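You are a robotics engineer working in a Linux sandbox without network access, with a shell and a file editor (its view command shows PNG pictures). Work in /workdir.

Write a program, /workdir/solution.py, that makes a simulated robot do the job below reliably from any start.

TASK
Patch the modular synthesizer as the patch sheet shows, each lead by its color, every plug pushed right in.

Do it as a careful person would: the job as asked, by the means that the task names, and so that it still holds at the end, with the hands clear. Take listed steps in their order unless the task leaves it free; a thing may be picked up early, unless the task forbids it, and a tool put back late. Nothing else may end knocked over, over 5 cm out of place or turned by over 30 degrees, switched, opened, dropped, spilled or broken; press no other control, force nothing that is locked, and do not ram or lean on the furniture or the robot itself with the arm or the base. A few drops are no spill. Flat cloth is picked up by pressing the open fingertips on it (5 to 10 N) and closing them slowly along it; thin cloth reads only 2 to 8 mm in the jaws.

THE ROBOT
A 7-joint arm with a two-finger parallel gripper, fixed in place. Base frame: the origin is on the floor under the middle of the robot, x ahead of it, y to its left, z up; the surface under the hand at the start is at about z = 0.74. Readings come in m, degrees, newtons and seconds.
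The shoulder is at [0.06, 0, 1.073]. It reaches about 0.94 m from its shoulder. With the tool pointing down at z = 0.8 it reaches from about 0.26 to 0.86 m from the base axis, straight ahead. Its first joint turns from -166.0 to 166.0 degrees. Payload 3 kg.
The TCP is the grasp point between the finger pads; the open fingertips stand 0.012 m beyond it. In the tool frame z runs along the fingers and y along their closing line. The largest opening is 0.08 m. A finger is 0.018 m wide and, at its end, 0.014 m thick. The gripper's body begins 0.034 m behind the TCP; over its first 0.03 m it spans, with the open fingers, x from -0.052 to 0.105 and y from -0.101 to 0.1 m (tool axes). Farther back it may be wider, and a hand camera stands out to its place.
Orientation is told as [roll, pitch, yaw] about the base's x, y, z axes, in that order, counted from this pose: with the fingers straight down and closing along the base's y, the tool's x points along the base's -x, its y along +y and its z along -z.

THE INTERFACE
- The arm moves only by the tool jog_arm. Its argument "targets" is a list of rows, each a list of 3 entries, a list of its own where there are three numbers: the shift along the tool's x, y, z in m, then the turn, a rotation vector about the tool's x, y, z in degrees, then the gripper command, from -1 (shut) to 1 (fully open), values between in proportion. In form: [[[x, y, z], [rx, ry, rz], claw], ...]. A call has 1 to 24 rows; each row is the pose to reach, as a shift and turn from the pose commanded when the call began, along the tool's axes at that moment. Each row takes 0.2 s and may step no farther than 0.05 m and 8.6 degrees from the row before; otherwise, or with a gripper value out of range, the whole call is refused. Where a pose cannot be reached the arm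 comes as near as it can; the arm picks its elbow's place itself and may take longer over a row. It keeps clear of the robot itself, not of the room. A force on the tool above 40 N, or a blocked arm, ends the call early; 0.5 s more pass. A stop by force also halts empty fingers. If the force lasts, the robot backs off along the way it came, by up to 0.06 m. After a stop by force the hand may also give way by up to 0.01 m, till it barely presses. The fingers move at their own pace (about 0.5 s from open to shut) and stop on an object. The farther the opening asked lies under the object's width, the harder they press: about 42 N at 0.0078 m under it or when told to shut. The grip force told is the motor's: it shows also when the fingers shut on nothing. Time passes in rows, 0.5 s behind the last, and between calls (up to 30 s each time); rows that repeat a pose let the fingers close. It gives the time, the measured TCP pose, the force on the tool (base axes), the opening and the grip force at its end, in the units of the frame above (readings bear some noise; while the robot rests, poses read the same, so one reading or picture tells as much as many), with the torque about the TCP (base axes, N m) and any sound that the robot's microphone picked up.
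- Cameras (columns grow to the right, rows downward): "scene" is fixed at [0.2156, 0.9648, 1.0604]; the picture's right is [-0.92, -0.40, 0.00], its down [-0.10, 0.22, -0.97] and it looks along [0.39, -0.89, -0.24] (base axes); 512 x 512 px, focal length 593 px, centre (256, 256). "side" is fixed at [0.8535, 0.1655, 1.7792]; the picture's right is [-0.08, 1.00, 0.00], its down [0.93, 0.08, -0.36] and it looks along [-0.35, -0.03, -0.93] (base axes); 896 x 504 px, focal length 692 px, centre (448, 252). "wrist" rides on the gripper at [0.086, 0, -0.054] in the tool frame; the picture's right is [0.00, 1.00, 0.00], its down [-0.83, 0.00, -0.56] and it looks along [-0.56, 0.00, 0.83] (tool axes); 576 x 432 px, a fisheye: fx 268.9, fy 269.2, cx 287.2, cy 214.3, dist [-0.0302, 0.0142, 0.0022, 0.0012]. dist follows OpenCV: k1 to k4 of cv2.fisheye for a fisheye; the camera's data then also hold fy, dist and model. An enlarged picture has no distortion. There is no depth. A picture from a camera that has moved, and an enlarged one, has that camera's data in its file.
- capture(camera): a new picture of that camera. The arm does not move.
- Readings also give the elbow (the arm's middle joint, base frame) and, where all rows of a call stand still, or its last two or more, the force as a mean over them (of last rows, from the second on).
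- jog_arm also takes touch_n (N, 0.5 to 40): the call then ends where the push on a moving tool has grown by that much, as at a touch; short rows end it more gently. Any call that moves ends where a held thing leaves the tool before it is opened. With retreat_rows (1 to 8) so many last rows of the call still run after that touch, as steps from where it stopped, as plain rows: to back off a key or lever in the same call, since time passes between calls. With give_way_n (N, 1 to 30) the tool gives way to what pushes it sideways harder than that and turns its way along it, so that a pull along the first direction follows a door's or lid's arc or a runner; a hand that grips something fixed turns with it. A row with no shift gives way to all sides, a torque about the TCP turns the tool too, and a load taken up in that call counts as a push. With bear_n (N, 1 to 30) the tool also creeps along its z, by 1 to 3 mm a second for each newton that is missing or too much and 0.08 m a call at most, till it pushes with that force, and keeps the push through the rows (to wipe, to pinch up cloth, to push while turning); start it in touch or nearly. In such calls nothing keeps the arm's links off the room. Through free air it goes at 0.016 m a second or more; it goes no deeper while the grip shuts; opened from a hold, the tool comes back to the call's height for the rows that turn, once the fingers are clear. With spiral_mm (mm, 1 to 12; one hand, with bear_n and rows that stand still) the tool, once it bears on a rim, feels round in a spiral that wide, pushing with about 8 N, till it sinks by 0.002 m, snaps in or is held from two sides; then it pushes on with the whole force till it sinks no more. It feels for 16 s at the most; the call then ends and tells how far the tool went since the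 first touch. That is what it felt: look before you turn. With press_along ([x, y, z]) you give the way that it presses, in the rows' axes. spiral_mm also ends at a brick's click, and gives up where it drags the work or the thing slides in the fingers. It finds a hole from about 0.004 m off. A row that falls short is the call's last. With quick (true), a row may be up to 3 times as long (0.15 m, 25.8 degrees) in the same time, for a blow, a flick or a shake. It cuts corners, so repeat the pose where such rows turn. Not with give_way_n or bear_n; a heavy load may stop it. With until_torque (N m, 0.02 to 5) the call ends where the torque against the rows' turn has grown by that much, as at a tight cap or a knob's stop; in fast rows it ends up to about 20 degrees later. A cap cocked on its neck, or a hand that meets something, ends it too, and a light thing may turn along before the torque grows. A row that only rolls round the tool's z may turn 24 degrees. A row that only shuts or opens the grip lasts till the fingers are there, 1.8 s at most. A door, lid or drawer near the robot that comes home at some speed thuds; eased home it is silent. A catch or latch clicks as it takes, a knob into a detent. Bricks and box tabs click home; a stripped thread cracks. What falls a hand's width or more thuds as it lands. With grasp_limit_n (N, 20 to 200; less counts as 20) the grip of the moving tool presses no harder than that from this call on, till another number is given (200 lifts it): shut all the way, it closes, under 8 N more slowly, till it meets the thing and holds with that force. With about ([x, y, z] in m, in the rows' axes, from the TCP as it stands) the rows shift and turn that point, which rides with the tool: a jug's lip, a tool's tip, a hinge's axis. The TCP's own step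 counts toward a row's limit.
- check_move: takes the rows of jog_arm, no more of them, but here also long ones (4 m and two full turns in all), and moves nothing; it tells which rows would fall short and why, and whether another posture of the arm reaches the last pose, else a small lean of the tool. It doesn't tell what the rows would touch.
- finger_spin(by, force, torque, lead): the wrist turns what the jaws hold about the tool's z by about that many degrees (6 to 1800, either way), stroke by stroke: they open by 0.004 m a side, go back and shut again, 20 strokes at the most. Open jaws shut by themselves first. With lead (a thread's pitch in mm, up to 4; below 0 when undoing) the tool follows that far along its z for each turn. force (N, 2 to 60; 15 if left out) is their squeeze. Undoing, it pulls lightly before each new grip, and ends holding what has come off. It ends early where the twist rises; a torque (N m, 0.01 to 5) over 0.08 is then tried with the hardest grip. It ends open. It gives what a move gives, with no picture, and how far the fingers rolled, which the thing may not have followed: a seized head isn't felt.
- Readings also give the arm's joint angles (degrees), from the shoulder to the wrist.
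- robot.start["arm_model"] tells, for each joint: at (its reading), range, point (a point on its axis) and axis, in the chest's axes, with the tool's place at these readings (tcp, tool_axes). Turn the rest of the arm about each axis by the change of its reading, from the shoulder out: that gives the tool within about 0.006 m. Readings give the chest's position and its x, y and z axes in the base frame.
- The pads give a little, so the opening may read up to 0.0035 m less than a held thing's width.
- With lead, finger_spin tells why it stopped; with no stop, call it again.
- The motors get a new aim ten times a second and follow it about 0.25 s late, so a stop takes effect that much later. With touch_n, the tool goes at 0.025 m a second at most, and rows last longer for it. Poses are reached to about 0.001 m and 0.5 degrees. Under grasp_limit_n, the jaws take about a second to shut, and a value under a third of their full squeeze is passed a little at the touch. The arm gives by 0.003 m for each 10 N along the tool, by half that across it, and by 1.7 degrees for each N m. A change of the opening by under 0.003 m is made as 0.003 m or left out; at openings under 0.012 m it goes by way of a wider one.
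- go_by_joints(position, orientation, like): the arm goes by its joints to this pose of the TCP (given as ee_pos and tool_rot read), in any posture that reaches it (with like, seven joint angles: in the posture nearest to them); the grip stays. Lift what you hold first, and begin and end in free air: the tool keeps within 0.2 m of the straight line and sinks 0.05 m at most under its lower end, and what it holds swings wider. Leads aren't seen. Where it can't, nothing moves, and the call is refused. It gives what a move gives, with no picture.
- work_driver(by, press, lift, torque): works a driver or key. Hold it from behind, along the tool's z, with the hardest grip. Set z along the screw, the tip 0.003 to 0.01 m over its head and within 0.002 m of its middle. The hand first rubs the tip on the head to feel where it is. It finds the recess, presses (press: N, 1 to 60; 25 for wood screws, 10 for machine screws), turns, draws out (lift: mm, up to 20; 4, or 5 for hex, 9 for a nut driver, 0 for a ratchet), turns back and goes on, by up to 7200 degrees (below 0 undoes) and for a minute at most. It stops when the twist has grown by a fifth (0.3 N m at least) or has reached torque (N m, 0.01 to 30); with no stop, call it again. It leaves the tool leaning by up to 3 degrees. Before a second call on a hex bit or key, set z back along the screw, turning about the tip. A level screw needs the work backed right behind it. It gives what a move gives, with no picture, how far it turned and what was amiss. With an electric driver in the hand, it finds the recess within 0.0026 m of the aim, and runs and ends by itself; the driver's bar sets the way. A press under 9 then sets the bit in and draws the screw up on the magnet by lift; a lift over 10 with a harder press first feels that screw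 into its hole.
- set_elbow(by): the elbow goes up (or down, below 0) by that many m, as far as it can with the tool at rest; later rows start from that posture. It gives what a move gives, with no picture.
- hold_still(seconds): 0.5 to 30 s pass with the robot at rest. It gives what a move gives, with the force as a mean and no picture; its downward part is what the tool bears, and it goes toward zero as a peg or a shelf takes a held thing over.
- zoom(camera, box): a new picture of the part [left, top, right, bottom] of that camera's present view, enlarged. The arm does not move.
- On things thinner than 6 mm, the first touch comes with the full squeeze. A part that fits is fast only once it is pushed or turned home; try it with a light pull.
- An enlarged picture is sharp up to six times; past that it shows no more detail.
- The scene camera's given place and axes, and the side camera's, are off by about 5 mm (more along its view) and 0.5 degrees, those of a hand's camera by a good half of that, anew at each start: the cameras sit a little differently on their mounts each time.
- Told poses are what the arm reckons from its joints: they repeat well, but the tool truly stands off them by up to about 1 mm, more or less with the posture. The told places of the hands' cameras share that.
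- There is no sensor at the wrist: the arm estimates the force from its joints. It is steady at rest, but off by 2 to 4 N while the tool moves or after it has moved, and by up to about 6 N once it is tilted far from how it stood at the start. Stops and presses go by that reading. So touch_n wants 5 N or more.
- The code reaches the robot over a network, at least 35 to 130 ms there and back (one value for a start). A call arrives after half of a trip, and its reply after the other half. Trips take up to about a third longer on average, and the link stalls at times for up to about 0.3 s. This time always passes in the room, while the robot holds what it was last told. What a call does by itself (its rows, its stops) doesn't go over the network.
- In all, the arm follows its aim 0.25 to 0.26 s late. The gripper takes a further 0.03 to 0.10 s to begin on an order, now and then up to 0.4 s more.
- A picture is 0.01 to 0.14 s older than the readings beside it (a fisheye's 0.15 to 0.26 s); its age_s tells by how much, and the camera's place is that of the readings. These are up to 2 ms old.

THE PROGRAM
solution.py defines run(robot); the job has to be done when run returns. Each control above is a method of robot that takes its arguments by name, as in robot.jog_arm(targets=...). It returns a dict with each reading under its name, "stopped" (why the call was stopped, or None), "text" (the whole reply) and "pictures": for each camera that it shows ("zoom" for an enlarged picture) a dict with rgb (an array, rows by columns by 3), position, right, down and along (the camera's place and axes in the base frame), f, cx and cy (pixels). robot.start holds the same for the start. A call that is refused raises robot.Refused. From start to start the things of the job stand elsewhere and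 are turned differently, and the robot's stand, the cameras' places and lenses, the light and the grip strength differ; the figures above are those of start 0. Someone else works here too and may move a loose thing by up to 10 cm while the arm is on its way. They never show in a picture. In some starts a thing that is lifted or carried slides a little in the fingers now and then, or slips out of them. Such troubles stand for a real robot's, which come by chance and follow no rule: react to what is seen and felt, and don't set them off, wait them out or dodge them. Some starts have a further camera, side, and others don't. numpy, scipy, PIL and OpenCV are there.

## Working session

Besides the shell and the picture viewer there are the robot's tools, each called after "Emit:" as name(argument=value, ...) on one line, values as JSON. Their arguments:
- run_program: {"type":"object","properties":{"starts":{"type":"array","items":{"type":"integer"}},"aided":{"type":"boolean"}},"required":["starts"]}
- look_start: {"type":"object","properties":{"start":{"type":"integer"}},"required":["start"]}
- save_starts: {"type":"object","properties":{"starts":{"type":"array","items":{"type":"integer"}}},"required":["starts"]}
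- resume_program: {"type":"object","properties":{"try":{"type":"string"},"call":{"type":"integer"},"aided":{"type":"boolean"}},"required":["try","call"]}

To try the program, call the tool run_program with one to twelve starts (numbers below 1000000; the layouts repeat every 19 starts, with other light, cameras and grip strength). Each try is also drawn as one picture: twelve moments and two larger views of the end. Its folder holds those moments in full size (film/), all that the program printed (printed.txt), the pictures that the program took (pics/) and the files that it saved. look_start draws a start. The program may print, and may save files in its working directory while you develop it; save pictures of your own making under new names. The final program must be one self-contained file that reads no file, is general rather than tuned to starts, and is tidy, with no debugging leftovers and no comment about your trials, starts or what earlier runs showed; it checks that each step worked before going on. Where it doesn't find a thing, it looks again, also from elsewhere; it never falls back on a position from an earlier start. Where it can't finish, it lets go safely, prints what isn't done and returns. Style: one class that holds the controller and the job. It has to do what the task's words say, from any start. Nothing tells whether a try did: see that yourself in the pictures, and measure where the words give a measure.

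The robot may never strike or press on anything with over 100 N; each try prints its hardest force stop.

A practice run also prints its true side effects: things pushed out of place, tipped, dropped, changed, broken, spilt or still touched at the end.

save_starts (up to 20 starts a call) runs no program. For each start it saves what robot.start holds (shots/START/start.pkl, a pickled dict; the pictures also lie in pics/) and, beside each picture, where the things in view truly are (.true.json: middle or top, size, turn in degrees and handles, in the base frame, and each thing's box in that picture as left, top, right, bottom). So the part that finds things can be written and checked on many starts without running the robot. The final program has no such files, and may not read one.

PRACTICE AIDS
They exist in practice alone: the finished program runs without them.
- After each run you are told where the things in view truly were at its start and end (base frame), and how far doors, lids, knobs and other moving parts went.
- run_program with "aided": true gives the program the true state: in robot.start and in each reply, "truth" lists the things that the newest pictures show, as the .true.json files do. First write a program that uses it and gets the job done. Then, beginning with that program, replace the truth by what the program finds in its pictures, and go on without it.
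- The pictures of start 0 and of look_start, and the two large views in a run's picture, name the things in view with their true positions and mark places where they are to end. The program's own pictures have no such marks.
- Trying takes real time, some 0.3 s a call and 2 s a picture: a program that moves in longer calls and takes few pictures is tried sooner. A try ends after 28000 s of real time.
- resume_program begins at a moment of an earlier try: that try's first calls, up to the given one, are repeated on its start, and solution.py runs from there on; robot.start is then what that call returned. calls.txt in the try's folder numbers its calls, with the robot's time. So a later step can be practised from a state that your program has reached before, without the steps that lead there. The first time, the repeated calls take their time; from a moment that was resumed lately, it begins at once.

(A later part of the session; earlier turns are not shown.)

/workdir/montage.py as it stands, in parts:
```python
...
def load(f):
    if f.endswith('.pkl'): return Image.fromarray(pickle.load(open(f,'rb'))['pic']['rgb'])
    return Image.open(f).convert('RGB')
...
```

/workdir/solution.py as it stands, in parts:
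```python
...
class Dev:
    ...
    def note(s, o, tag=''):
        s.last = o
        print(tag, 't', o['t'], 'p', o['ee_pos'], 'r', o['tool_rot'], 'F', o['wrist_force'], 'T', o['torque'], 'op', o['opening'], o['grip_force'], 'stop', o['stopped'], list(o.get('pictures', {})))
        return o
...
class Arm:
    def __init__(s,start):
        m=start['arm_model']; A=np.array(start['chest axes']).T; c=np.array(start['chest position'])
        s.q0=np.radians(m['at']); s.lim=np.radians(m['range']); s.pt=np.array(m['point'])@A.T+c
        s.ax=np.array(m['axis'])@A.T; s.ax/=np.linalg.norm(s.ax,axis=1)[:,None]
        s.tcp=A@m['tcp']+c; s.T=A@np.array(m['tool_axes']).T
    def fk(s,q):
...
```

```bash
mkdir -p /workdir/src && cd /workdir/src && cat > p0_head.py <<'E'
"""Patches a modular synthesizer as its patch sheet shows.

Lengths are in metres and angles in radians. The panel frame has its origin in the middle of the
front panel, u toward the back of the case, v to its left and h up. A plug's pose is the middle
of its barrel's front face and the unit axis from there to the tail.
"""
import cv2
import numpy as np
from scipy import ndimage
from scipy.optimize import least_squares, minimize
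from scipy.spatial.transform import Rotation


class Patcher:
    """The controller and the job."""

    UP = np.array([0.0, 0.0, 1.0])
    TOOL_DOWN = np.diag([-1.0, 1.0, -1.0])
    TABLE_Z = 0.74

    CASE_HALF = np.array([0.074, 0.205])
    CASE_HEIGHT = 0.047
    MODULE_WIDTH = 0.076
    JACKS = {
        "SEQUENCER PITCH": (0.0, 0.171), "SEQUENCER CLOCK": (-0.04, 0.171),
        "SEQUENCER GATE": (-0.04, 0.133), "OSCILLATOR PITCH": (0.0, 0.095),
        "OSCILLATOR RAMP": (0.0, 0.057), "OSCILLATOR PULSE": (-0.04, 0.057),
        "ENVELOPE GATE": (-0.04, 0.019), "ENVELOPE OUT": (-0.04, -0.019),
        "FILTER IN": (0.0, -0.057), "FILTER CUTOFF": (-0.04, -0.057),
        "FILTER OUT": (0.0, -0.095), "AMPLIFIER IN": (0.0, -0.133),
        "AMPLIFIER LEVEL": (-0.04, -0.133), "AMPLIFIER OUT": (-0.04, -0.171),
    }

    # Points on the hull of the hand and wrist, without the fingers, in the tool frame.
    HAND = np.array(
        [(x, y, z) for x, z in ((-0.02, -0.034), (0.02, -0.034), (-0.024, -0.06), (0.024, -0.06),
                                (-0.03, -0.09), (0.03, -0.09)) for y in np.linspace(-0.1, 0.1, 11)]
        + [(x, y, z) for x, z in ((-0.052, -0.043), (-0.052, -0.066), (-0.052, -0.09), (0.05, -0.065),
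                                  (0.074, -0.062), (0.098, -0.046), (0.111, -0.066))
           for y in (-0.017, 0.0, 0.017)]
        + [(r * np.cos(a), r * np.sin(a), z) for r, z in ((0.044, -0.107), (0.055, -0.15), (0.06, -0.21))
           for a in np.arange(8) * np.pi / 4])
    MAST = np.array([-0.16, 0.17])

    class Trouble(Exception):
        """A step that did not work."""

    def __init__(self, robot):
        self.robot = robot
        self.state = robot.start
        self.opening = robot.start["opening"]
        self.lens = robot.start["pictures"]["wrist"]
        self.mount = np.zeros(6)    # error of the wrist camera's place and axes, in its own axes
        self.case = None            # x, y, z and heading of the panel frame
        self.sheet = None           # origin and axes of the diagram on the sheet
        self.edge = None            # outward normal and offset of the table's front edge
        self.seated = {}            # jack name -> colour of the plug in it

        model = robot.start["arm_model"]
        chest = np.array(robot.start["chest axes"]).T
        origin = np.array(robot.start["chest position"])
        self.joint_zero = np.radians(model["at"])
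        self.joint_range = np.radians(model["range"])
        self.joint_points = np.array(model["point"]) @ chest.T + origin
        self.joint_axes = self.unit(np.array(model["axis"]) @ chest.T)
        self.tool_zero = (chest @ model["tcp"] + origin, chest @ np.array(model["tool_axes"]).T)
        self.seeds = np.random.default_rng(0).uniform(*self.joint_range.T, (200, 7))
        self.seeds[:, 1] = np.abs(self.seeds[:, 1])

    # ------------------------------------------------------------------ geometry

    @staticmethod
    def unit(vectors):
        return vectors / np.maximum(np.linalg.norm(vectors, axis=-1, keepdims=True), 1e-12)

    @staticmethod
    def level(heading):
        """The level unit vector with that heading."""
        return np.array([np.cos(heading), np.sin(heading), 0.0])

    @classmethod
    def attitude(cls, heading, pitch=0.0, roll=0.0):
        """Tool axes; a positive pitch leans the wrist toward the heading, away from the camera."""
        return Rotation.from_euler("xyz", [roll, pitch, heading]).as_matrix() @ cls.TOOL_DOWN

    @staticmethod
    def between(first, last, step, turn):
        """Evenly spaced poses after the first one, up to the last."""
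        shift = last[0] - first[0]
        spin = Rotation.from_matrix(first[1].T @ last[1]).as_rotvec()
        count = int(np.ceil(max(np.linalg.norm(shift) / step, np.linalg.norm(spin) / turn, 1e-6)))
        return [(first[0] + shift * k / count, first[1] @ Rotation.from_rotvec(spin * k / count).as_matrix())
                for k in range(1, count + 1)]

    def panel_axes(self, case=None):
        heading = (self.case if case is None else case)[3]
        return np.array([self.level(heading), self.level(heading + np.pi / 2), self.UP])

    def from_panel(self, u, v, h=0.0, case=None):
        case = self.case if case is None else case
        return case[:3] + np.stack(np.broadcast_arrays(u, v, h), -1) @ self.panel_axes(case)

    def to_panel(self, points):
        return (points - self.case[:3]) @ self.panel_axes().T

    @property
    def table_z(self):
        return self.TABLE_Z if self.case is None else self.case[2] - self.CASE_HEIGHT

    @staticmethod
    def box_distance(points, low, high):
        outside = np.maximum(np.subtract(low, points), np.subtract(points, high))
        return np.linalg.norm(np.maximum(outside, 0), axis=-1) + np.minimum(outside.max(-1), 0)

    def case_distance(self, points):
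        """Level distance of points from the case."""
        return self.box_distance(self.to_panel(points)[..., :2], -self.CASE_HALF, self.CASE_HALF)

    def clearance(self, points):
        """Distance of points from the case, its knobs, the seated plugs and the sheet."""
        if self.case is None:
            return points[..., 2] - (self.TABLE_Z + 0.2)
        local = self.to_panel(points)
        boxes = [((*-self.CASE_HALF, -1), (*self.CASE_HALF, 0.003)), ((0.025, -0.19, -1), (0.045, 0.19, 0.014))]
        for u, v in map(self.JACKS.get, self.seated):
            boxes.append(((u - 0.005, v - 0.005, -1), (u + 0.005, v + 0.005, 0.04)))
        gaps = [self.box_distance(local, *box) for box in boxes]
        if self.sheet is None:
            gaps.append(self.box_distance(local, (0.15, -0.4, -1), (1, 0.4, 0.25)))
        else:
            gaps.append(self.box_distance((points - self.sheet[0]) @ self.sheet[1].T, *self.SHEET_BOX))
        return np.min(gaps, axis=0)

    def hand_clearance(self, position, axes):
        """Least distance of the hand from the things; the fingertips alone may be at the table."""
        side = min(self.opening, 0.03) / 2
        fingers = [(x, y * (side + width), z) for x in (-0.009, 0.009) for y in (-1, 1)
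                   for width, z in ((0.015, 0.012), (0.021, -0.015))]
        points = np.asarray(position)[..., None, :] + np.r_[self.HAND, fingers] @ np.swapaxes(axes, -1, -2)
        over_table = points[..., :len(self.HAND), 2].min(-1) - self.table_z
        return np.minimum(self.clearance(points).min(-1), over_table)

E
cat > p1_arm.py <<'E'
    # ------------------------------------------------------------------ arm postures

    def forward(self, joints):
        """Tool position and axes, and each joint's point and axis, for rows of joint angles."""
        turn = np.tile(np.eye(3), (len(joints), 1, 1))
        shift = np.zeros((len(joints), 3))
        points, axes = [], []
        for point, axis, angle in zip(self.joint_points, self.joint_axes, (joints - self.joint_zero).T):
            points.append(turn @ point + shift)
            axes.append(turn @ axis)
            skew = np.cross(np.eye(3), axis)
            angle = angle[:, None, None]
            turn = turn @ (np.eye(3) + np.sin(angle) * skew + (1 - np.cos(angle)) * (skew @ skew))
            shift = points[-1] - turn @ point
        return turn @ self.tool_zero[0] + shift, turn @ self.tool_zero[1], np.stack(points, 1), np.stack(axes, 1)

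    def joint_room(self, joints):
        return np.minimum(joints - self.joint_range[:, 0], self.joint_range[:, 1] - joints)

    def inverse(self, joints, pose, rounds):
        """Postures near the given ones that reach a pose, and how far each is from its limits."""
        for _ in range(rounds):
            position, axes, points, lines = self.forward(joints)
            spin = Rotation.from_matrix(pose[1] @ axes.transpose(0, 2, 1)).as_rotvec()
            error = np.c_[pose[0] - position, 0.3 * spin]
            if np.abs(error).max() < 1e-4:
                break
            jacobian = np.concatenate([np.cross(lines, position[:, None] - points), 0.3 * lines], 2)
            weighted = jacobian * np.clip(self.joint_room(joints) / 0.6, 0.05, 1)[..., None]
            gram = jacobian.transpose(0, 2, 1) @ weighted + 5e-5 * np.eye(6)
            step = (weighted @ np.linalg.solve(gram, error[..., None]))[..., 0]
            step /= np.maximum(1, np.abs(step).max(1, keepdims=True) / 0.5)
            joints = np.clip(joints + step, *self.joint_range.T)
        reached = np.linalg.norm(error, axis=1) < 0.002
        return joints, np.where(reached, np.minimum(self.joint_room(joints).min(1), self.arm_room(joints)), -1)

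    def arm_room(self, joints):
        """How well the arm keeps off its own mast and column and off the table; 0 is too near."""
        position, _, points, _ = self.forward(joints)
        shoulder, elbow, wrist, flange = (points[:, k] for k in (0, 3, 4, 6))
        links = np.stack([(shoulder + elbow) / 2, elbow, 0.7 * elbow + 0.3 * wrist, 0.3 * elbow + 0.7 * wrist], 1)
        hand = np.stack([wrist, flange, position], 1)
        mast = np.linalg.norm(np.concatenate([links, hand], 1)[..., :2] - self.MAST, axis=2).min(1)
        column = np.linalg.norm(hand[..., :2] - shoulder[:, None, :2], axis=2).min(1)
        return 6 * np.min([mast - 0.12, column - 0.15, elbow[:, 2] - 0.97, wrist[:, 2] - self.table_z - 0.11], 0)

    def plan(self, poses, from_here=False):
        """Joint angles for a run of poses, and their least room; None where the arm cannot do it."""
        joints = self.joints[None] if from_here else np.r_[[self.joints], self.seeds]
        course, room, last = [], np.inf, self.pose if from_here else None
        for pose in poses:
            for part in self.between(last, pose, 0.06, 0.3) if last else [pose]:
                joints, free = self.inverse(joints, part, 8 if last else 30)
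                room = np.minimum(room, free)
                keep = room > 0.03
                if not keep.any():
                    return None, 0.0
                joints, room, course = joints[keep], room[keep], [rows[keep] for rows in course]
            course.append(joints)
            last = pose
        best = np.argmax(np.minimum(room, 0.35) - 0.04 * np.linalg.norm(course[0] - self.joints, axis=1))
        return [rows[best] for rows in course], room[best]

    # ------------------------------------------------------------------ moving

    @property
    def joints(self):
        return np.radians(self.state["joint angles"])

    @property
    def pose(self):
        turn = Rotation.from_euler("xyz", self.state["tool_rot"], degrees=True).as_matrix()
        return np.array(self.state["ee_pos"]), turn @ self.TOOL_DOWN

    def jog(self, position=None, axes=None, step=0.03, rest=0, **options):
        """Moves in a straight line; tells whether the move ran to its end."""
        here = self.pose
        goal = (here[0] if position is None else position, here[1] if axes is None else axes)
        claw = float(np.clip(self.opening / 0.04 - 1, -1, 1))
        rows = [[((p - here[0]) @ here[1]).tolist(), Rotation.from_matrix(here[1].T @ r).as_rotvec(True).tolist(),
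                 claw] for p, r in self.between(here, goal, step, 0.13)]
        rows += rows[-1:] * rest
        self.state = self.robot.jog_arm(targets=rows[:24], **options)
        if self.state["stopped"]:
            return False
        return len(rows) <= 24 or self.jog(*goal, step=step, rest=min(rest, 2), **options)

    def set_opening(self, opening):
        self.opening = opening
        self.jog(rest=2)

    def swing(self, pose, joints):
        """One move by joints."""
        angles = Rotation.from_matrix(pose[1] @ self.TOOL_DOWN).as_euler("xyz", degrees=True)
        try:
            self.state = self.robot.go_by_joints(position=pose[0].tolist(), orientation=angles.tolist(),
                                                 like=np.degrees(joints).tolist())
        except self.robot.Refused as refusal:
            raise self.Trouble(f"the arm refused a move: {refusal}") from refusal
        if self.state["stopped"] or np.linalg.norm(self.pose[0] - pose[0]) > 0.01:
            raise self.Trouble(f"a move fell short: {self.state['stopped']}")

    def way_is_clear(self, postures):
        """Whether moves by joints through these postures keep off the things and the robot."""
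        way = np.concatenate([np.linspace(a, b, 20) for a, b in zip(postures, postures[1:])])
        position, axes, points, _ = self.forward(way)
        gap = self.hand_clearance(position, axes)
        leeway = np.minimum(np.linalg.norm(position - position[0], axis=1),
                            np.linalg.norm(position - position[-1], axis=1))
        over_table = position[:, 2] - self.table_z
        return bool(np.all(gap > np.minimum(min(gap[0], gap[-1]) - 0.003 + 0.3 * leeway, 0.05))
                    and np.all(over_table > np.minimum(min(over_table[[0, -1]]) - 0.003, 0.1))
                    and self.clearance(points[:, 4:]).min() > 0.06 and points[:, 4:, 2].max() < 1.42
                    and self.arm_room(way).min() > min(0, self.arm_room(way[:1])[0]) - 0.1)

    def raised(self, pose, joints, height):
        """The pose and posture straight above the given ones, at least that high over the table."""
        lifted = (pose[0] + max(0.0, self.table_z + height - pose[0][2]) * self.UP, pose[1])
        joints, room = self.inverse(joints[None], lifted, 15)
        return (lifted, joints[0]) if room[0] > -0.5 else None

    def travel(self, pose, joints=None):
        """Takes the empty hand to a pose, over the things that are in the way."""
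        if joints is None:
            course, _ = self.plan([pose])
            if course is None:
                raise self.Trouble("a pose is out of reach")
            joints = course[0]
        turn = (self.joints[0] + joints[0]) / 2
        bearing = np.arctan2(*(self.pose[0] + pose[0])[1::-1])
        homes = [np.array([a, -0.1, 0, 2.3, 0, 0.95, 0]) for a in (bearing, turn)]
        for via in [[]] + [[(tuple(part[0] for part in self.forward(q[None])[:2]), q)] for q in homes]:
            for height in (0.0, 0.17, 0.25, 0.33):
                stops = [self.raised(self.pose, self.joints, height), *via, self.raised(pose, joints, height),
                         (pose, joints)]
                if all(stops) and self.way_is_clear([self.joints] + [q for _, q in stops]):
                    for stop in stops:
                        if np.abs(stop[1] - self.joints).max() > 0.02:
                            self.swing(*stop)
                    return
        raise self.Trouble("no clear way to a pose")

E
cat > p2_cam.py <<'E'
    # ------------------------------------------------------------------ pictures

    def camera_frame(self, picture, mount=None):
        """The wrist camera's place and axes for a picture, corrected for the error of its mount."""
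        mount = self.mount if mount is None else mount
        axes = np.array([picture["right"], picture["down"], picture["along"]]).T
        return picture["position"] + axes @ mount[:3], axes @ Rotation.from_rotvec(mount[3:]).as_matrix()

    def project(self, picture, points, mount=None):
        place, axes = self.camera_frame(picture, mount)
        x, y, z = np.moveaxis((points - place) @ axes, -1, 0)
        if picture.get("model") == "fisheye":
            radius = np.maximum(np.hypot(x, y), 1e-9)
            angle = np.minimum(np.arctan2(radius, z), 1.6)
            scale = angle * np.polyval([*picture["dist"][::-1], 1], angle ** 2) / radius
        else:
            scale = 1 / np.maximum(z, 1e-3)
        return np.stack([picture["cx"] + picture["f"] * x * scale,
                         picture["cy"] + picture.get("fy", picture["f"]) * y * scale], -1)

    def in_view(self, picture, points, border=0):
        """Which points lie inside a picture and short of the gripper's body."""
        place, axes = self.camera_frame(picture)
        ray = self.unit((points - place) @ axes)
        pixels = self.project(picture, points)
        size = np.array(picture["rgb"].shape[1::-1])
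        return (((pixels >= border) & (pixels < size - 1 - border)).all(-1)
                & (ray[..., 2] > 0.5) & (ray[..., 1] < 0.55 * ray[..., 2]))

    def rectify(self, picture, points):
        """The colours that a picture shows at a grid of points."""
        pixels = self.project(picture, points).astype(np.float32)
        return cv2.remap(picture["rgb"], pixels[..., 0], pixels[..., 1], cv2.INTER_LINEAR,
                         borderMode=cv2.BORDER_REPLICATE)

    @staticmethod
    def brightness(rgb):
        return cv2.cvtColor(rgb, cv2.COLOR_RGB2GRAY).astype(np.float32)

    def settle(self):
        self.state = self.robot.hold_still(seconds=0.6)

    def capture(self):
        return self.robot.capture(camera="wrist")["pictures"]["wrist"]

    def zoom(self, points):
        """An enlarged wrist picture of those points."""
        position, axes = self.pose
        told = self.robot.start
        start = Rotation.from_euler("xyz", told["tool_rot"], degrees=True).as_matrix() @ self.TOOL_DOWN
        pixels = self.project(self.lens, (points - position) @ axes @ start.T + told["ee_pos"])
        size = np.array(self.lens["rgb"].shape[1::-1])
        half = np.clip(np.ptp(pixels, axis=0).max() / 2, 48, 200)
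        middle = np.clip((pixels.min(0) + pixels.max(0)) / 2, half, size - half)
        box = np.r_[middle - half, middle + half].round().astype(int)
        return self.robot.zoom(camera="wrist", box=box.tolist())["pictures"]["zoom"]

    def look_at(self, target, distance, heading, pitch):
        """Aims the wrist camera at a point, as nearly from that side as the arm can."""
        for turn, lean, farther in ((0, 0, 0), (0, -0.25, 0), (0, 0.25, 0), (0.4, 0, 0), (-0.4, 0, 0),
                                    (0, -0.25, 0.08), (0, 0.25, 0.08), (0, -0.5, 0.08), (0, 0.5, 0.08)):
            axes = self.attitude(heading + turn, pitch + lean)
            camera = np.array([0.086, 0, -0.054]) + (distance + farther) * np.array([-0.56, 0, 0.83])
            pose = (target - axes @ camera, axes)
            if self.hand_clearance(*pose) > 0.05:
                course, room = self.plan([pose])
                if room > 0.08:
                    self.travel(pose, course[0])
                    self.settle()
                    return
        raise self.Trouble("no place to look from")

E
cat > p3_synth.py <<'E'
    # ------------------------------------------------------------------ the synthesizer

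    def stripes(self, u, v):
        """The panel's pattern of light and dark modules, and where it holds."""
        light = ((np.abs(u) < 0.064) & (np.abs(v) < 0.19) & (np.round(v / self.MODULE_WIDTH) % 2 == 0)
                 & (np.hypot(u - 0.037, v % (self.MODULE_WIDTH / 2) - 0.019) > 0.011))
        return light.astype(np.float32), (np.abs(u) < 0.07) & (np.abs(v) < 0.204)

    def guess_case(self, picture):
        """The panel frame that best fits the pattern of modules in a wide picture."""
        cell = 0.007
        x, y = np.meshgrid(np.arange(-0.6, 1.2, cell), np.arange(-1.1, 1.1, cell), indexing="ij")
        points = np.stack([x, y, np.full_like(x, self.table_z + self.CASE_HEIGHT)], -1)
        seen = self.in_view(picture, points)
        shade = np.log(self.brightness(self.rectify(picture, points)) + 8)
        shade = cv2.GaussianBlur(np.where(seen, shade - np.median(shade[seen]), 0).astype(np.float32), (0, 0), 0.7)
        dx, dy = np.mgrid[-31:32, -31:32] * cell
        bearing, radius = np.arctan2(y, x), np.hypot(x, y)
        best = (-1, None)
        for heading in np.radians(np.arange(-180, 180, 5)):
            c, s = np.cos(heading), np.sin(heading)
            light, inside = self.stripes(dx * c + dy * s, dy * c - dx * s)
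            pattern = np.where(inside, light - light[inside].mean(), 0).astype(np.float32)
            window, count = inside.astype(np.float32), inside.sum()
            spread = cv2.filter2D(shade * shade, -1, window) - cv2.filter2D(shade, -1, window) ** 2 / count
            score = cv2.filter2D(shade, -1, pattern / np.linalg.norm(pattern)) / np.sqrt(spread + 0.05 * count)
            score *= (np.cos(bearing - heading) > 0.1) & (radius > 0.3) & (radius < 1.0)
            at = np.unravel_index(score.argmax(), score.shape)
            if score[at] > best[0]:
                best = (score[at], np.r_[points[at], heading])
        return best

    def sight_jacks(self, picture, reach):
        """The free jacks that a picture shows near their expected places, as (u, v) and pixel."""
        cell, half = 0.0003, 24
        radius = np.hypot(*np.mgrid[-half:half + 1, -half:half + 1]) * cell
        span = half + int(reach / cell)
        du, dv = np.mgrid[-span:span + 1, -span:span + 1] * cell
        found = []
        for name, (u, v) in self.JACKS.items():
            if name in self.seated or not self.in_view(picture, self.from_panel(u, v), 20):
                continue
            ground = 135 if round(v / self.MODULE_WIDTH) % 2 == 0 else 30
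            pattern = np.select([radius < 0.0024, radius < 0.0053], [25, 85], ground).astype(np.float32)
            patch = self.brightness(self.rectify(picture, self.from_panel(u + du, v + dv)))
            score = cv2.matchTemplate(patch, cv2.GaussianBlur(pattern, (0, 0), 1.5), cv2.TM_CCOEFF_NORMED)
            i, j = np.unravel_index(score.argmax(), score.shape)
            if score[i, j] > 0.72 and 0 < min(i, j) and max(i, j) < len(score) - 1:
                peaks = [(a - c) / (2 * (a - 2 * b + c)) for a, b, c in (score[i - 1:i + 2, j], score[i, j - 1:j + 2])]
                spot = (u, v) + (np.array([i, j]) + peaks + half - span) * cell
                found.append(((u, v), self.project(picture, self.from_panel(*spot))))
        return found

    def fit_panel(self, views, with_mount=False):
        """Fits the panel frame, and the camera's mount, to sighted jacks; tells how many agree."""
        views = [(picture, *map(np.array, zip(*found))) for picture, found in views if found]
        if sum(len(spots) for _, spots, _ in views) < 3:
            return 0
        first = np.r_[self.case, self.mount]
        spread = np.array([0.05, 0.05, 0.004, 0.2, 0.004, 0.004, 0.004, 0.004, 0.004, 0.004])
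        free = 10 if with_mount else 4

        def unpack(change):
            return np.split(first + np.r_[change, np.zeros(10 - free)] * spread, [4])

        def misses(change):
            case, mount = unpack(change)
            gaps = []
            for picture, spots, pixels in views:
                jacks = self.from_panel(*spots.T, case=case)
                size = np.linalg.norm(jacks - picture["position"], axis=1, keepdims=True) / picture["f"]
                gaps.append((self.project(picture, jacks, mount) - pixels) * size)
            return np.concatenate(gaps)

        change = np.zeros(free)
        for scale in (10, 2):
            change = least_squares(lambda c: np.r_[misses(c).ravel() / 0.0003, c], change,
                                   loss="cauchy", f_scale=scale).x
        agree = int((np.linalg.norm(misses(change), axis=1) < 0.0015).sum())
        if agree >= 3:
            self.case, self.mount = unpack(change)
        return agree

    def confirm_case(self, picture):
        """Refines the panel frame on the jacks in a picture; tells whether enough of them agree."""
        before = self.case
        for reach in (0.016, 0.004):
            agree = self.fit_panel([(picture, self.sight_jacks(picture, reach))])
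        if agree < max(3, (len(self.JACKS) - len(self.seated)) / 2 - 1):
            self.case = before
            return False
        return True

    def find_case(self):
        """Finds the synthesizer, looking round the table until its jacks confirm it."""
        bearing = np.arctan2(*self.pose[0][1::-1])
        for turn in (None, 0.0, -0.6, 0.6, -1.2, 1.2):
            if turn is not None:
                self.case = None
                self.look_at(0.62 * self.level(bearing + turn) + self.TABLE_Z * self.UP, 0.55, bearing + turn, 0)
            picture = self.capture()
            score, guess = self.guess_case(picture)
            if score < 0.35:
                continue
            self.case = guess
            self.look_at(self.from_panel(0, 0), 0.33, guess[3], 0.1)
            picture = self.capture()
            self.case = self.guess_case(picture)[1]
            if self.confirm_case(picture):
                return
        raise self.Trouble("the synthesizer was not found")

    def calibrate(self):
        """Measures the camera's mount and the panel frame from several sides."""
        views, wide = [], []
        for v, distance, turn, pitch in ((0.0, 0.30, 0.0, 0.3), (0.08, 0.22, 0.7, 0.2),
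                                         (-0.08, 0.22, -0.7, 0.2), (0.0, 0.24, 0.0, -0.3)):
            self.look_at(self.from_panel(-0.03, v), distance, self.case[3] + turn, pitch)
            wide.append(self.capture())
            for side in (-0.09, 0.09):
                picture = self.zoom(self.from_panel(-0.02, side + np.array([-0.1, 0.1])))
                views.append((picture, self.sight_jacks(picture, 0.008)))
        if self.fit_panel(views, with_mount=True) < 20:
            raise self.Trouble("the camera could not be calibrated on the jacks")
        return wide

E
cat > p9_tail.py <<'E'


def run(robot):
    Patcher(robot).run()
E
cat > dev.py <<'E'


# ======================= dev harness =======================
import time, pickle, traceback, json
LOG = open('log.txt', 'w')
def log(*a):
    print(*a, file=LOG); LOG.flush()
def r4(x, n=4): return np.round(np.asarray(x, float), n).tolist()
class Proxy:
    def __init__(s, robot):
        s._r = robot; s.start = robot.start; s.Refused = robot.Refused; s.n = 0; s.truth = None; s.t = 0
    def __getattr__(s, name):
        f = getattr(s._r, name)
        def g(**kw):
            s.n += 1
            try: o = f(**kw)
            except s.Refused as e:
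                log(f'   [{s.n}] {name} REFUSED {e}'); s.n -= 1; raise
            if 'truth' in o: s.truth = o['truth']
            s.t = o.get('t', s.t)
            if name in ('jog_arm', 'go_by_joints'):
                heard = [l for l in o['text'].split('\n') if l.startswith('heard')]
                log(f"   [{s.n}] {name[:3]} t{o['t']} p{o['ee_pos']} r{o['tool_rot']} F{o['wrist_force']} op{o['opening']} q{np.round(o['joint angles']).astype(int).tolist()}", (o['stopped'] or '')[:60], *heard)
            elif name in ('capture', 'zoom'):
                log(f'   [{s.n}] {name}')
            return o
        return g
def trace(name, show=lambda s, a, r: ''):
    f = getattr(Patcher, name)
    def g(s, *a, **k):
        t = time.process_time()
        try: r = f(s, *a, **k)
        except Patcher.Trouble as e:
            log(f'{name} TROUBLE {e}'); raise
        log(f'{name} {show(s, a, r)} cpu{time.process_time()-t:.1f}')
        return r
    setattr(Patcher, name, g)
trace('guess_case', lambda s, a, r: (r4(r[0], 2), r4(r[1], 3)))
trace('fit_panel', lambda s, a, r: (r, [len(f) for _, f in a[0]], r4(s.case), r4(s.mount * 1000, 1)))
E
cat > x1.py <<'E'
Patcher.SHEET_BOX = None
def run(robot):
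    s = Patcher(Proxy(robot))
    s.find_case()
    wide = s.calibrate()
    s.look_at(s.from_panel(0.2, 0.04, 0.08), 0.5, s.case[3], -0.45)
    sheet = s.capture()
    z = s.zoom(s.from_panel(0.25, np.array([-0.25, 0.33]), 0.1))
    side = []
    for v in (0.33, -0.33):
        s.look_at(s.from_panel(-0.06, v, -0.047), 0.36, s.case[3], 0.3)
        side.append(s.capture())
    pickle.dump(dict(start=robot.start, case=s.case, mount=s.mount, wide=wide, sheet=sheet, sheetz=z, side=side, truth=s.robot.truth), open('survey.pkl', 'wb'))
    print(r4(s.case), r4(s.mount * 1000, 1))
E
cat > /workdir/mk.sh <<'E'
#!/bin/bash
# mk.sh            -> clean solution;  mk.sh x.py -> solution with dev harness and x.py
cd /workdir/src
cat p[0-8]_*.py | sed -e :a -e '/^\n*$/{$d;N;ba' -e '}' > ../main.py; cat p9_tail.py >> ../main.py
if [ $# -gt 0 ]; then cat ../main.py dev.py "$@" > ../solution.py; else cp ../main.py ../solution.py; fi
python3 -m py_compile ../solution.py
E
/workdir/mk.sh x1.py; cd /workdir; cat > off.py <<'E'
import pickle, sys, time, json, glob, os
import numpy as np, cv2
from main import *
class Fake:
    class Refused(Exception): pass
    def __init__(s, start): s.start = start
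def r4(x, n=4): return np.round(np.asarray(x, float), n).tolist()
def loadpic(path):
    d = json.load(open(path[:-4] + '.json')); d = {k: (np.array(v) if isinstance(v, list) else v) for k, v in d.items()}
    d['rgb'] = cv2.imread(path)[..., ::-1].copy(); return d
E
cat > t7.py <<'E'
from off import *
SY=pickle.load(open('synths.pkl','rb')); SY[3]=(0.41,0.39,55)
for i in range(19):
    s=Patcher(Fake(pickle.load(open(f'shots/{i}/start.pkl','rb'))))
    t=time.time(); sc,g=s.guess_case(s.lens); t1=time.time()
    s.case=np.r_[SY[i][:2],0.787,np.radians(SY[i][2])]
    c,room=s.plan([(s.from_panel(-0.1,0,0.2),s.attitude(s.case[3]))])
    print(i,round(float(sc),2),r4(g[:2],2),round(np.degrees(g[3])),r4(SY[i],2),round(t1-t,2),round(time.time()-t1,2),r4(np.degrees(c[0]),0),round(room,2))
E
python3 t7.py
```

```text
0 0.75 [0.58, 0.16] 5 [0.59, 0.16, 4.0] 1.1 0.04 [25.0, -9.0, -5.0, 143.0, -1.0, 47.0, 17.0] 0.55
1 0.71 [0.54, 0.02] -10 [0.54, 0.02, 352.0] 1.12 0.05 [-29.0, -26.0, 34.0, 155.0, 19.0, 49.0, -2.0] 0.34
2 0.7 [0.49, 0.44] 40 [0.49, 0.44, 40.0] 1.09 0.05 [58.0, 1.0, -10.0, 131.0, 0.0, 48.0, 7.0] 0.76
3 0.6 [0.28, 0.47] 55 [0.41, 0.39, 55.0] 1.1 0.05 [75.0, -16.0, -29.0, 148.0, -11.0, 47.0, -1.0] 0.46
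4 0.72 [0.54, 0.18] -15 [0.54, 0.18, 344.0] 1.14 0.06 [26.0, -13.0, 2.0, 147.0, 1.0, 46.0, 44.0] 0.48
5 0.54 [0.28, 0.43] 55 [0.27, 0.42, 56.0] 1.18 0.04 [59.0, -25.0, 7.0, 158.0, 4.0, 47.0, 7.0] 0.28
6 0.72 [0.4, 0.41] 50 [0.4, 0.41, 52.0] 1.15 0.05 [47.0, -13.0, 2.0, 146.0, 1.0, 46.0, -3.0] 0.48
7 0.67 [0.78, 0.01] 0 [0.78, 0.01, 0.0] 1.13 0.05 [-6.0, 17.0, 8.0, 109.0, -3.0, 54.0, 3.0] 1.14
8 0.66 [0.37, 0.47] 50 [0.37, 0.48, 48.0] 1.09 0.04 [78.0, -7.0, -19.0, 140.0, -3.0, 47.0, 13.0] 0.59
9 0.72 [0.41, 0.41] 30 [0.41, 0.42, 28.0] 1.14 0.05 [66.0, -10.0, -11.0, 143.0, -3.0, 47.0, 29.0] 0.54
10 0.76 [0.33, 0.58] 35 [0.33, 0.58, 36.0] 1.17 0.05 [73.0, 7.0, -3.0, 123.0, 0.0, 50.0, 34.0] 0.87
11 0.5 [0.56, 0.43] 40 [0.47, 0.55, 36.0] 1.15 0.05 [37.0, 13.0, 20.0, 115.0, -6.0, 52.0, 24.0] 1.03
12 0.5 [0.51, 0.31] 40 [0.42, 0.42, 36.0] 1.19 0.05 [28.0, -9.0, 24.0, 142.0, 5.0, 47.0, 12.0] 0.56
13 0.5 [0.46, 0.33] 50 [0.34, 0.43, 52.0] 1.13 0.04 [29.0, -18.0, 29.0, 150.0, 12.0, 47.0, -4.0] 0.43
14 0.76 [0.28, 0.42] 45 [0.28, 0.42, 44.0] 1.16 0.04 [110.0, -30.0, -44.0, 155.0, -27.0, 51.0, 44.0] 0.34
15 0.74 [0.51, 0.5] 50 [0.51, 0.51, 52.0] 1.19 0.05 [38.0, 11.0, 11.0, 118.0, -2.0, 51.0, -2.0] 0.97
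16 0.77 [0.4, 0.36] 25 [0.4, 0.36, 24.0] 1.17 0.05 [88.0, -21.0, -36.0, 150.0, -16.0, 48.0, 41.0] 0.41
17 0.77 [0.42, 0.56] 50 [0.42, 0.56, 52.0] 1.14 0.05 [63.0, 8.0, -4.0, 121.0, 1.0, 51.0, 6.0] 0.92
18 0.68 [0.35, 0.45] 60 [0.34, 0.45, 60.0] 1.18 0.05 [64.0, -13.0, -7.0, 147.0, -2.0, 46.0, -1.0] 0.47
```

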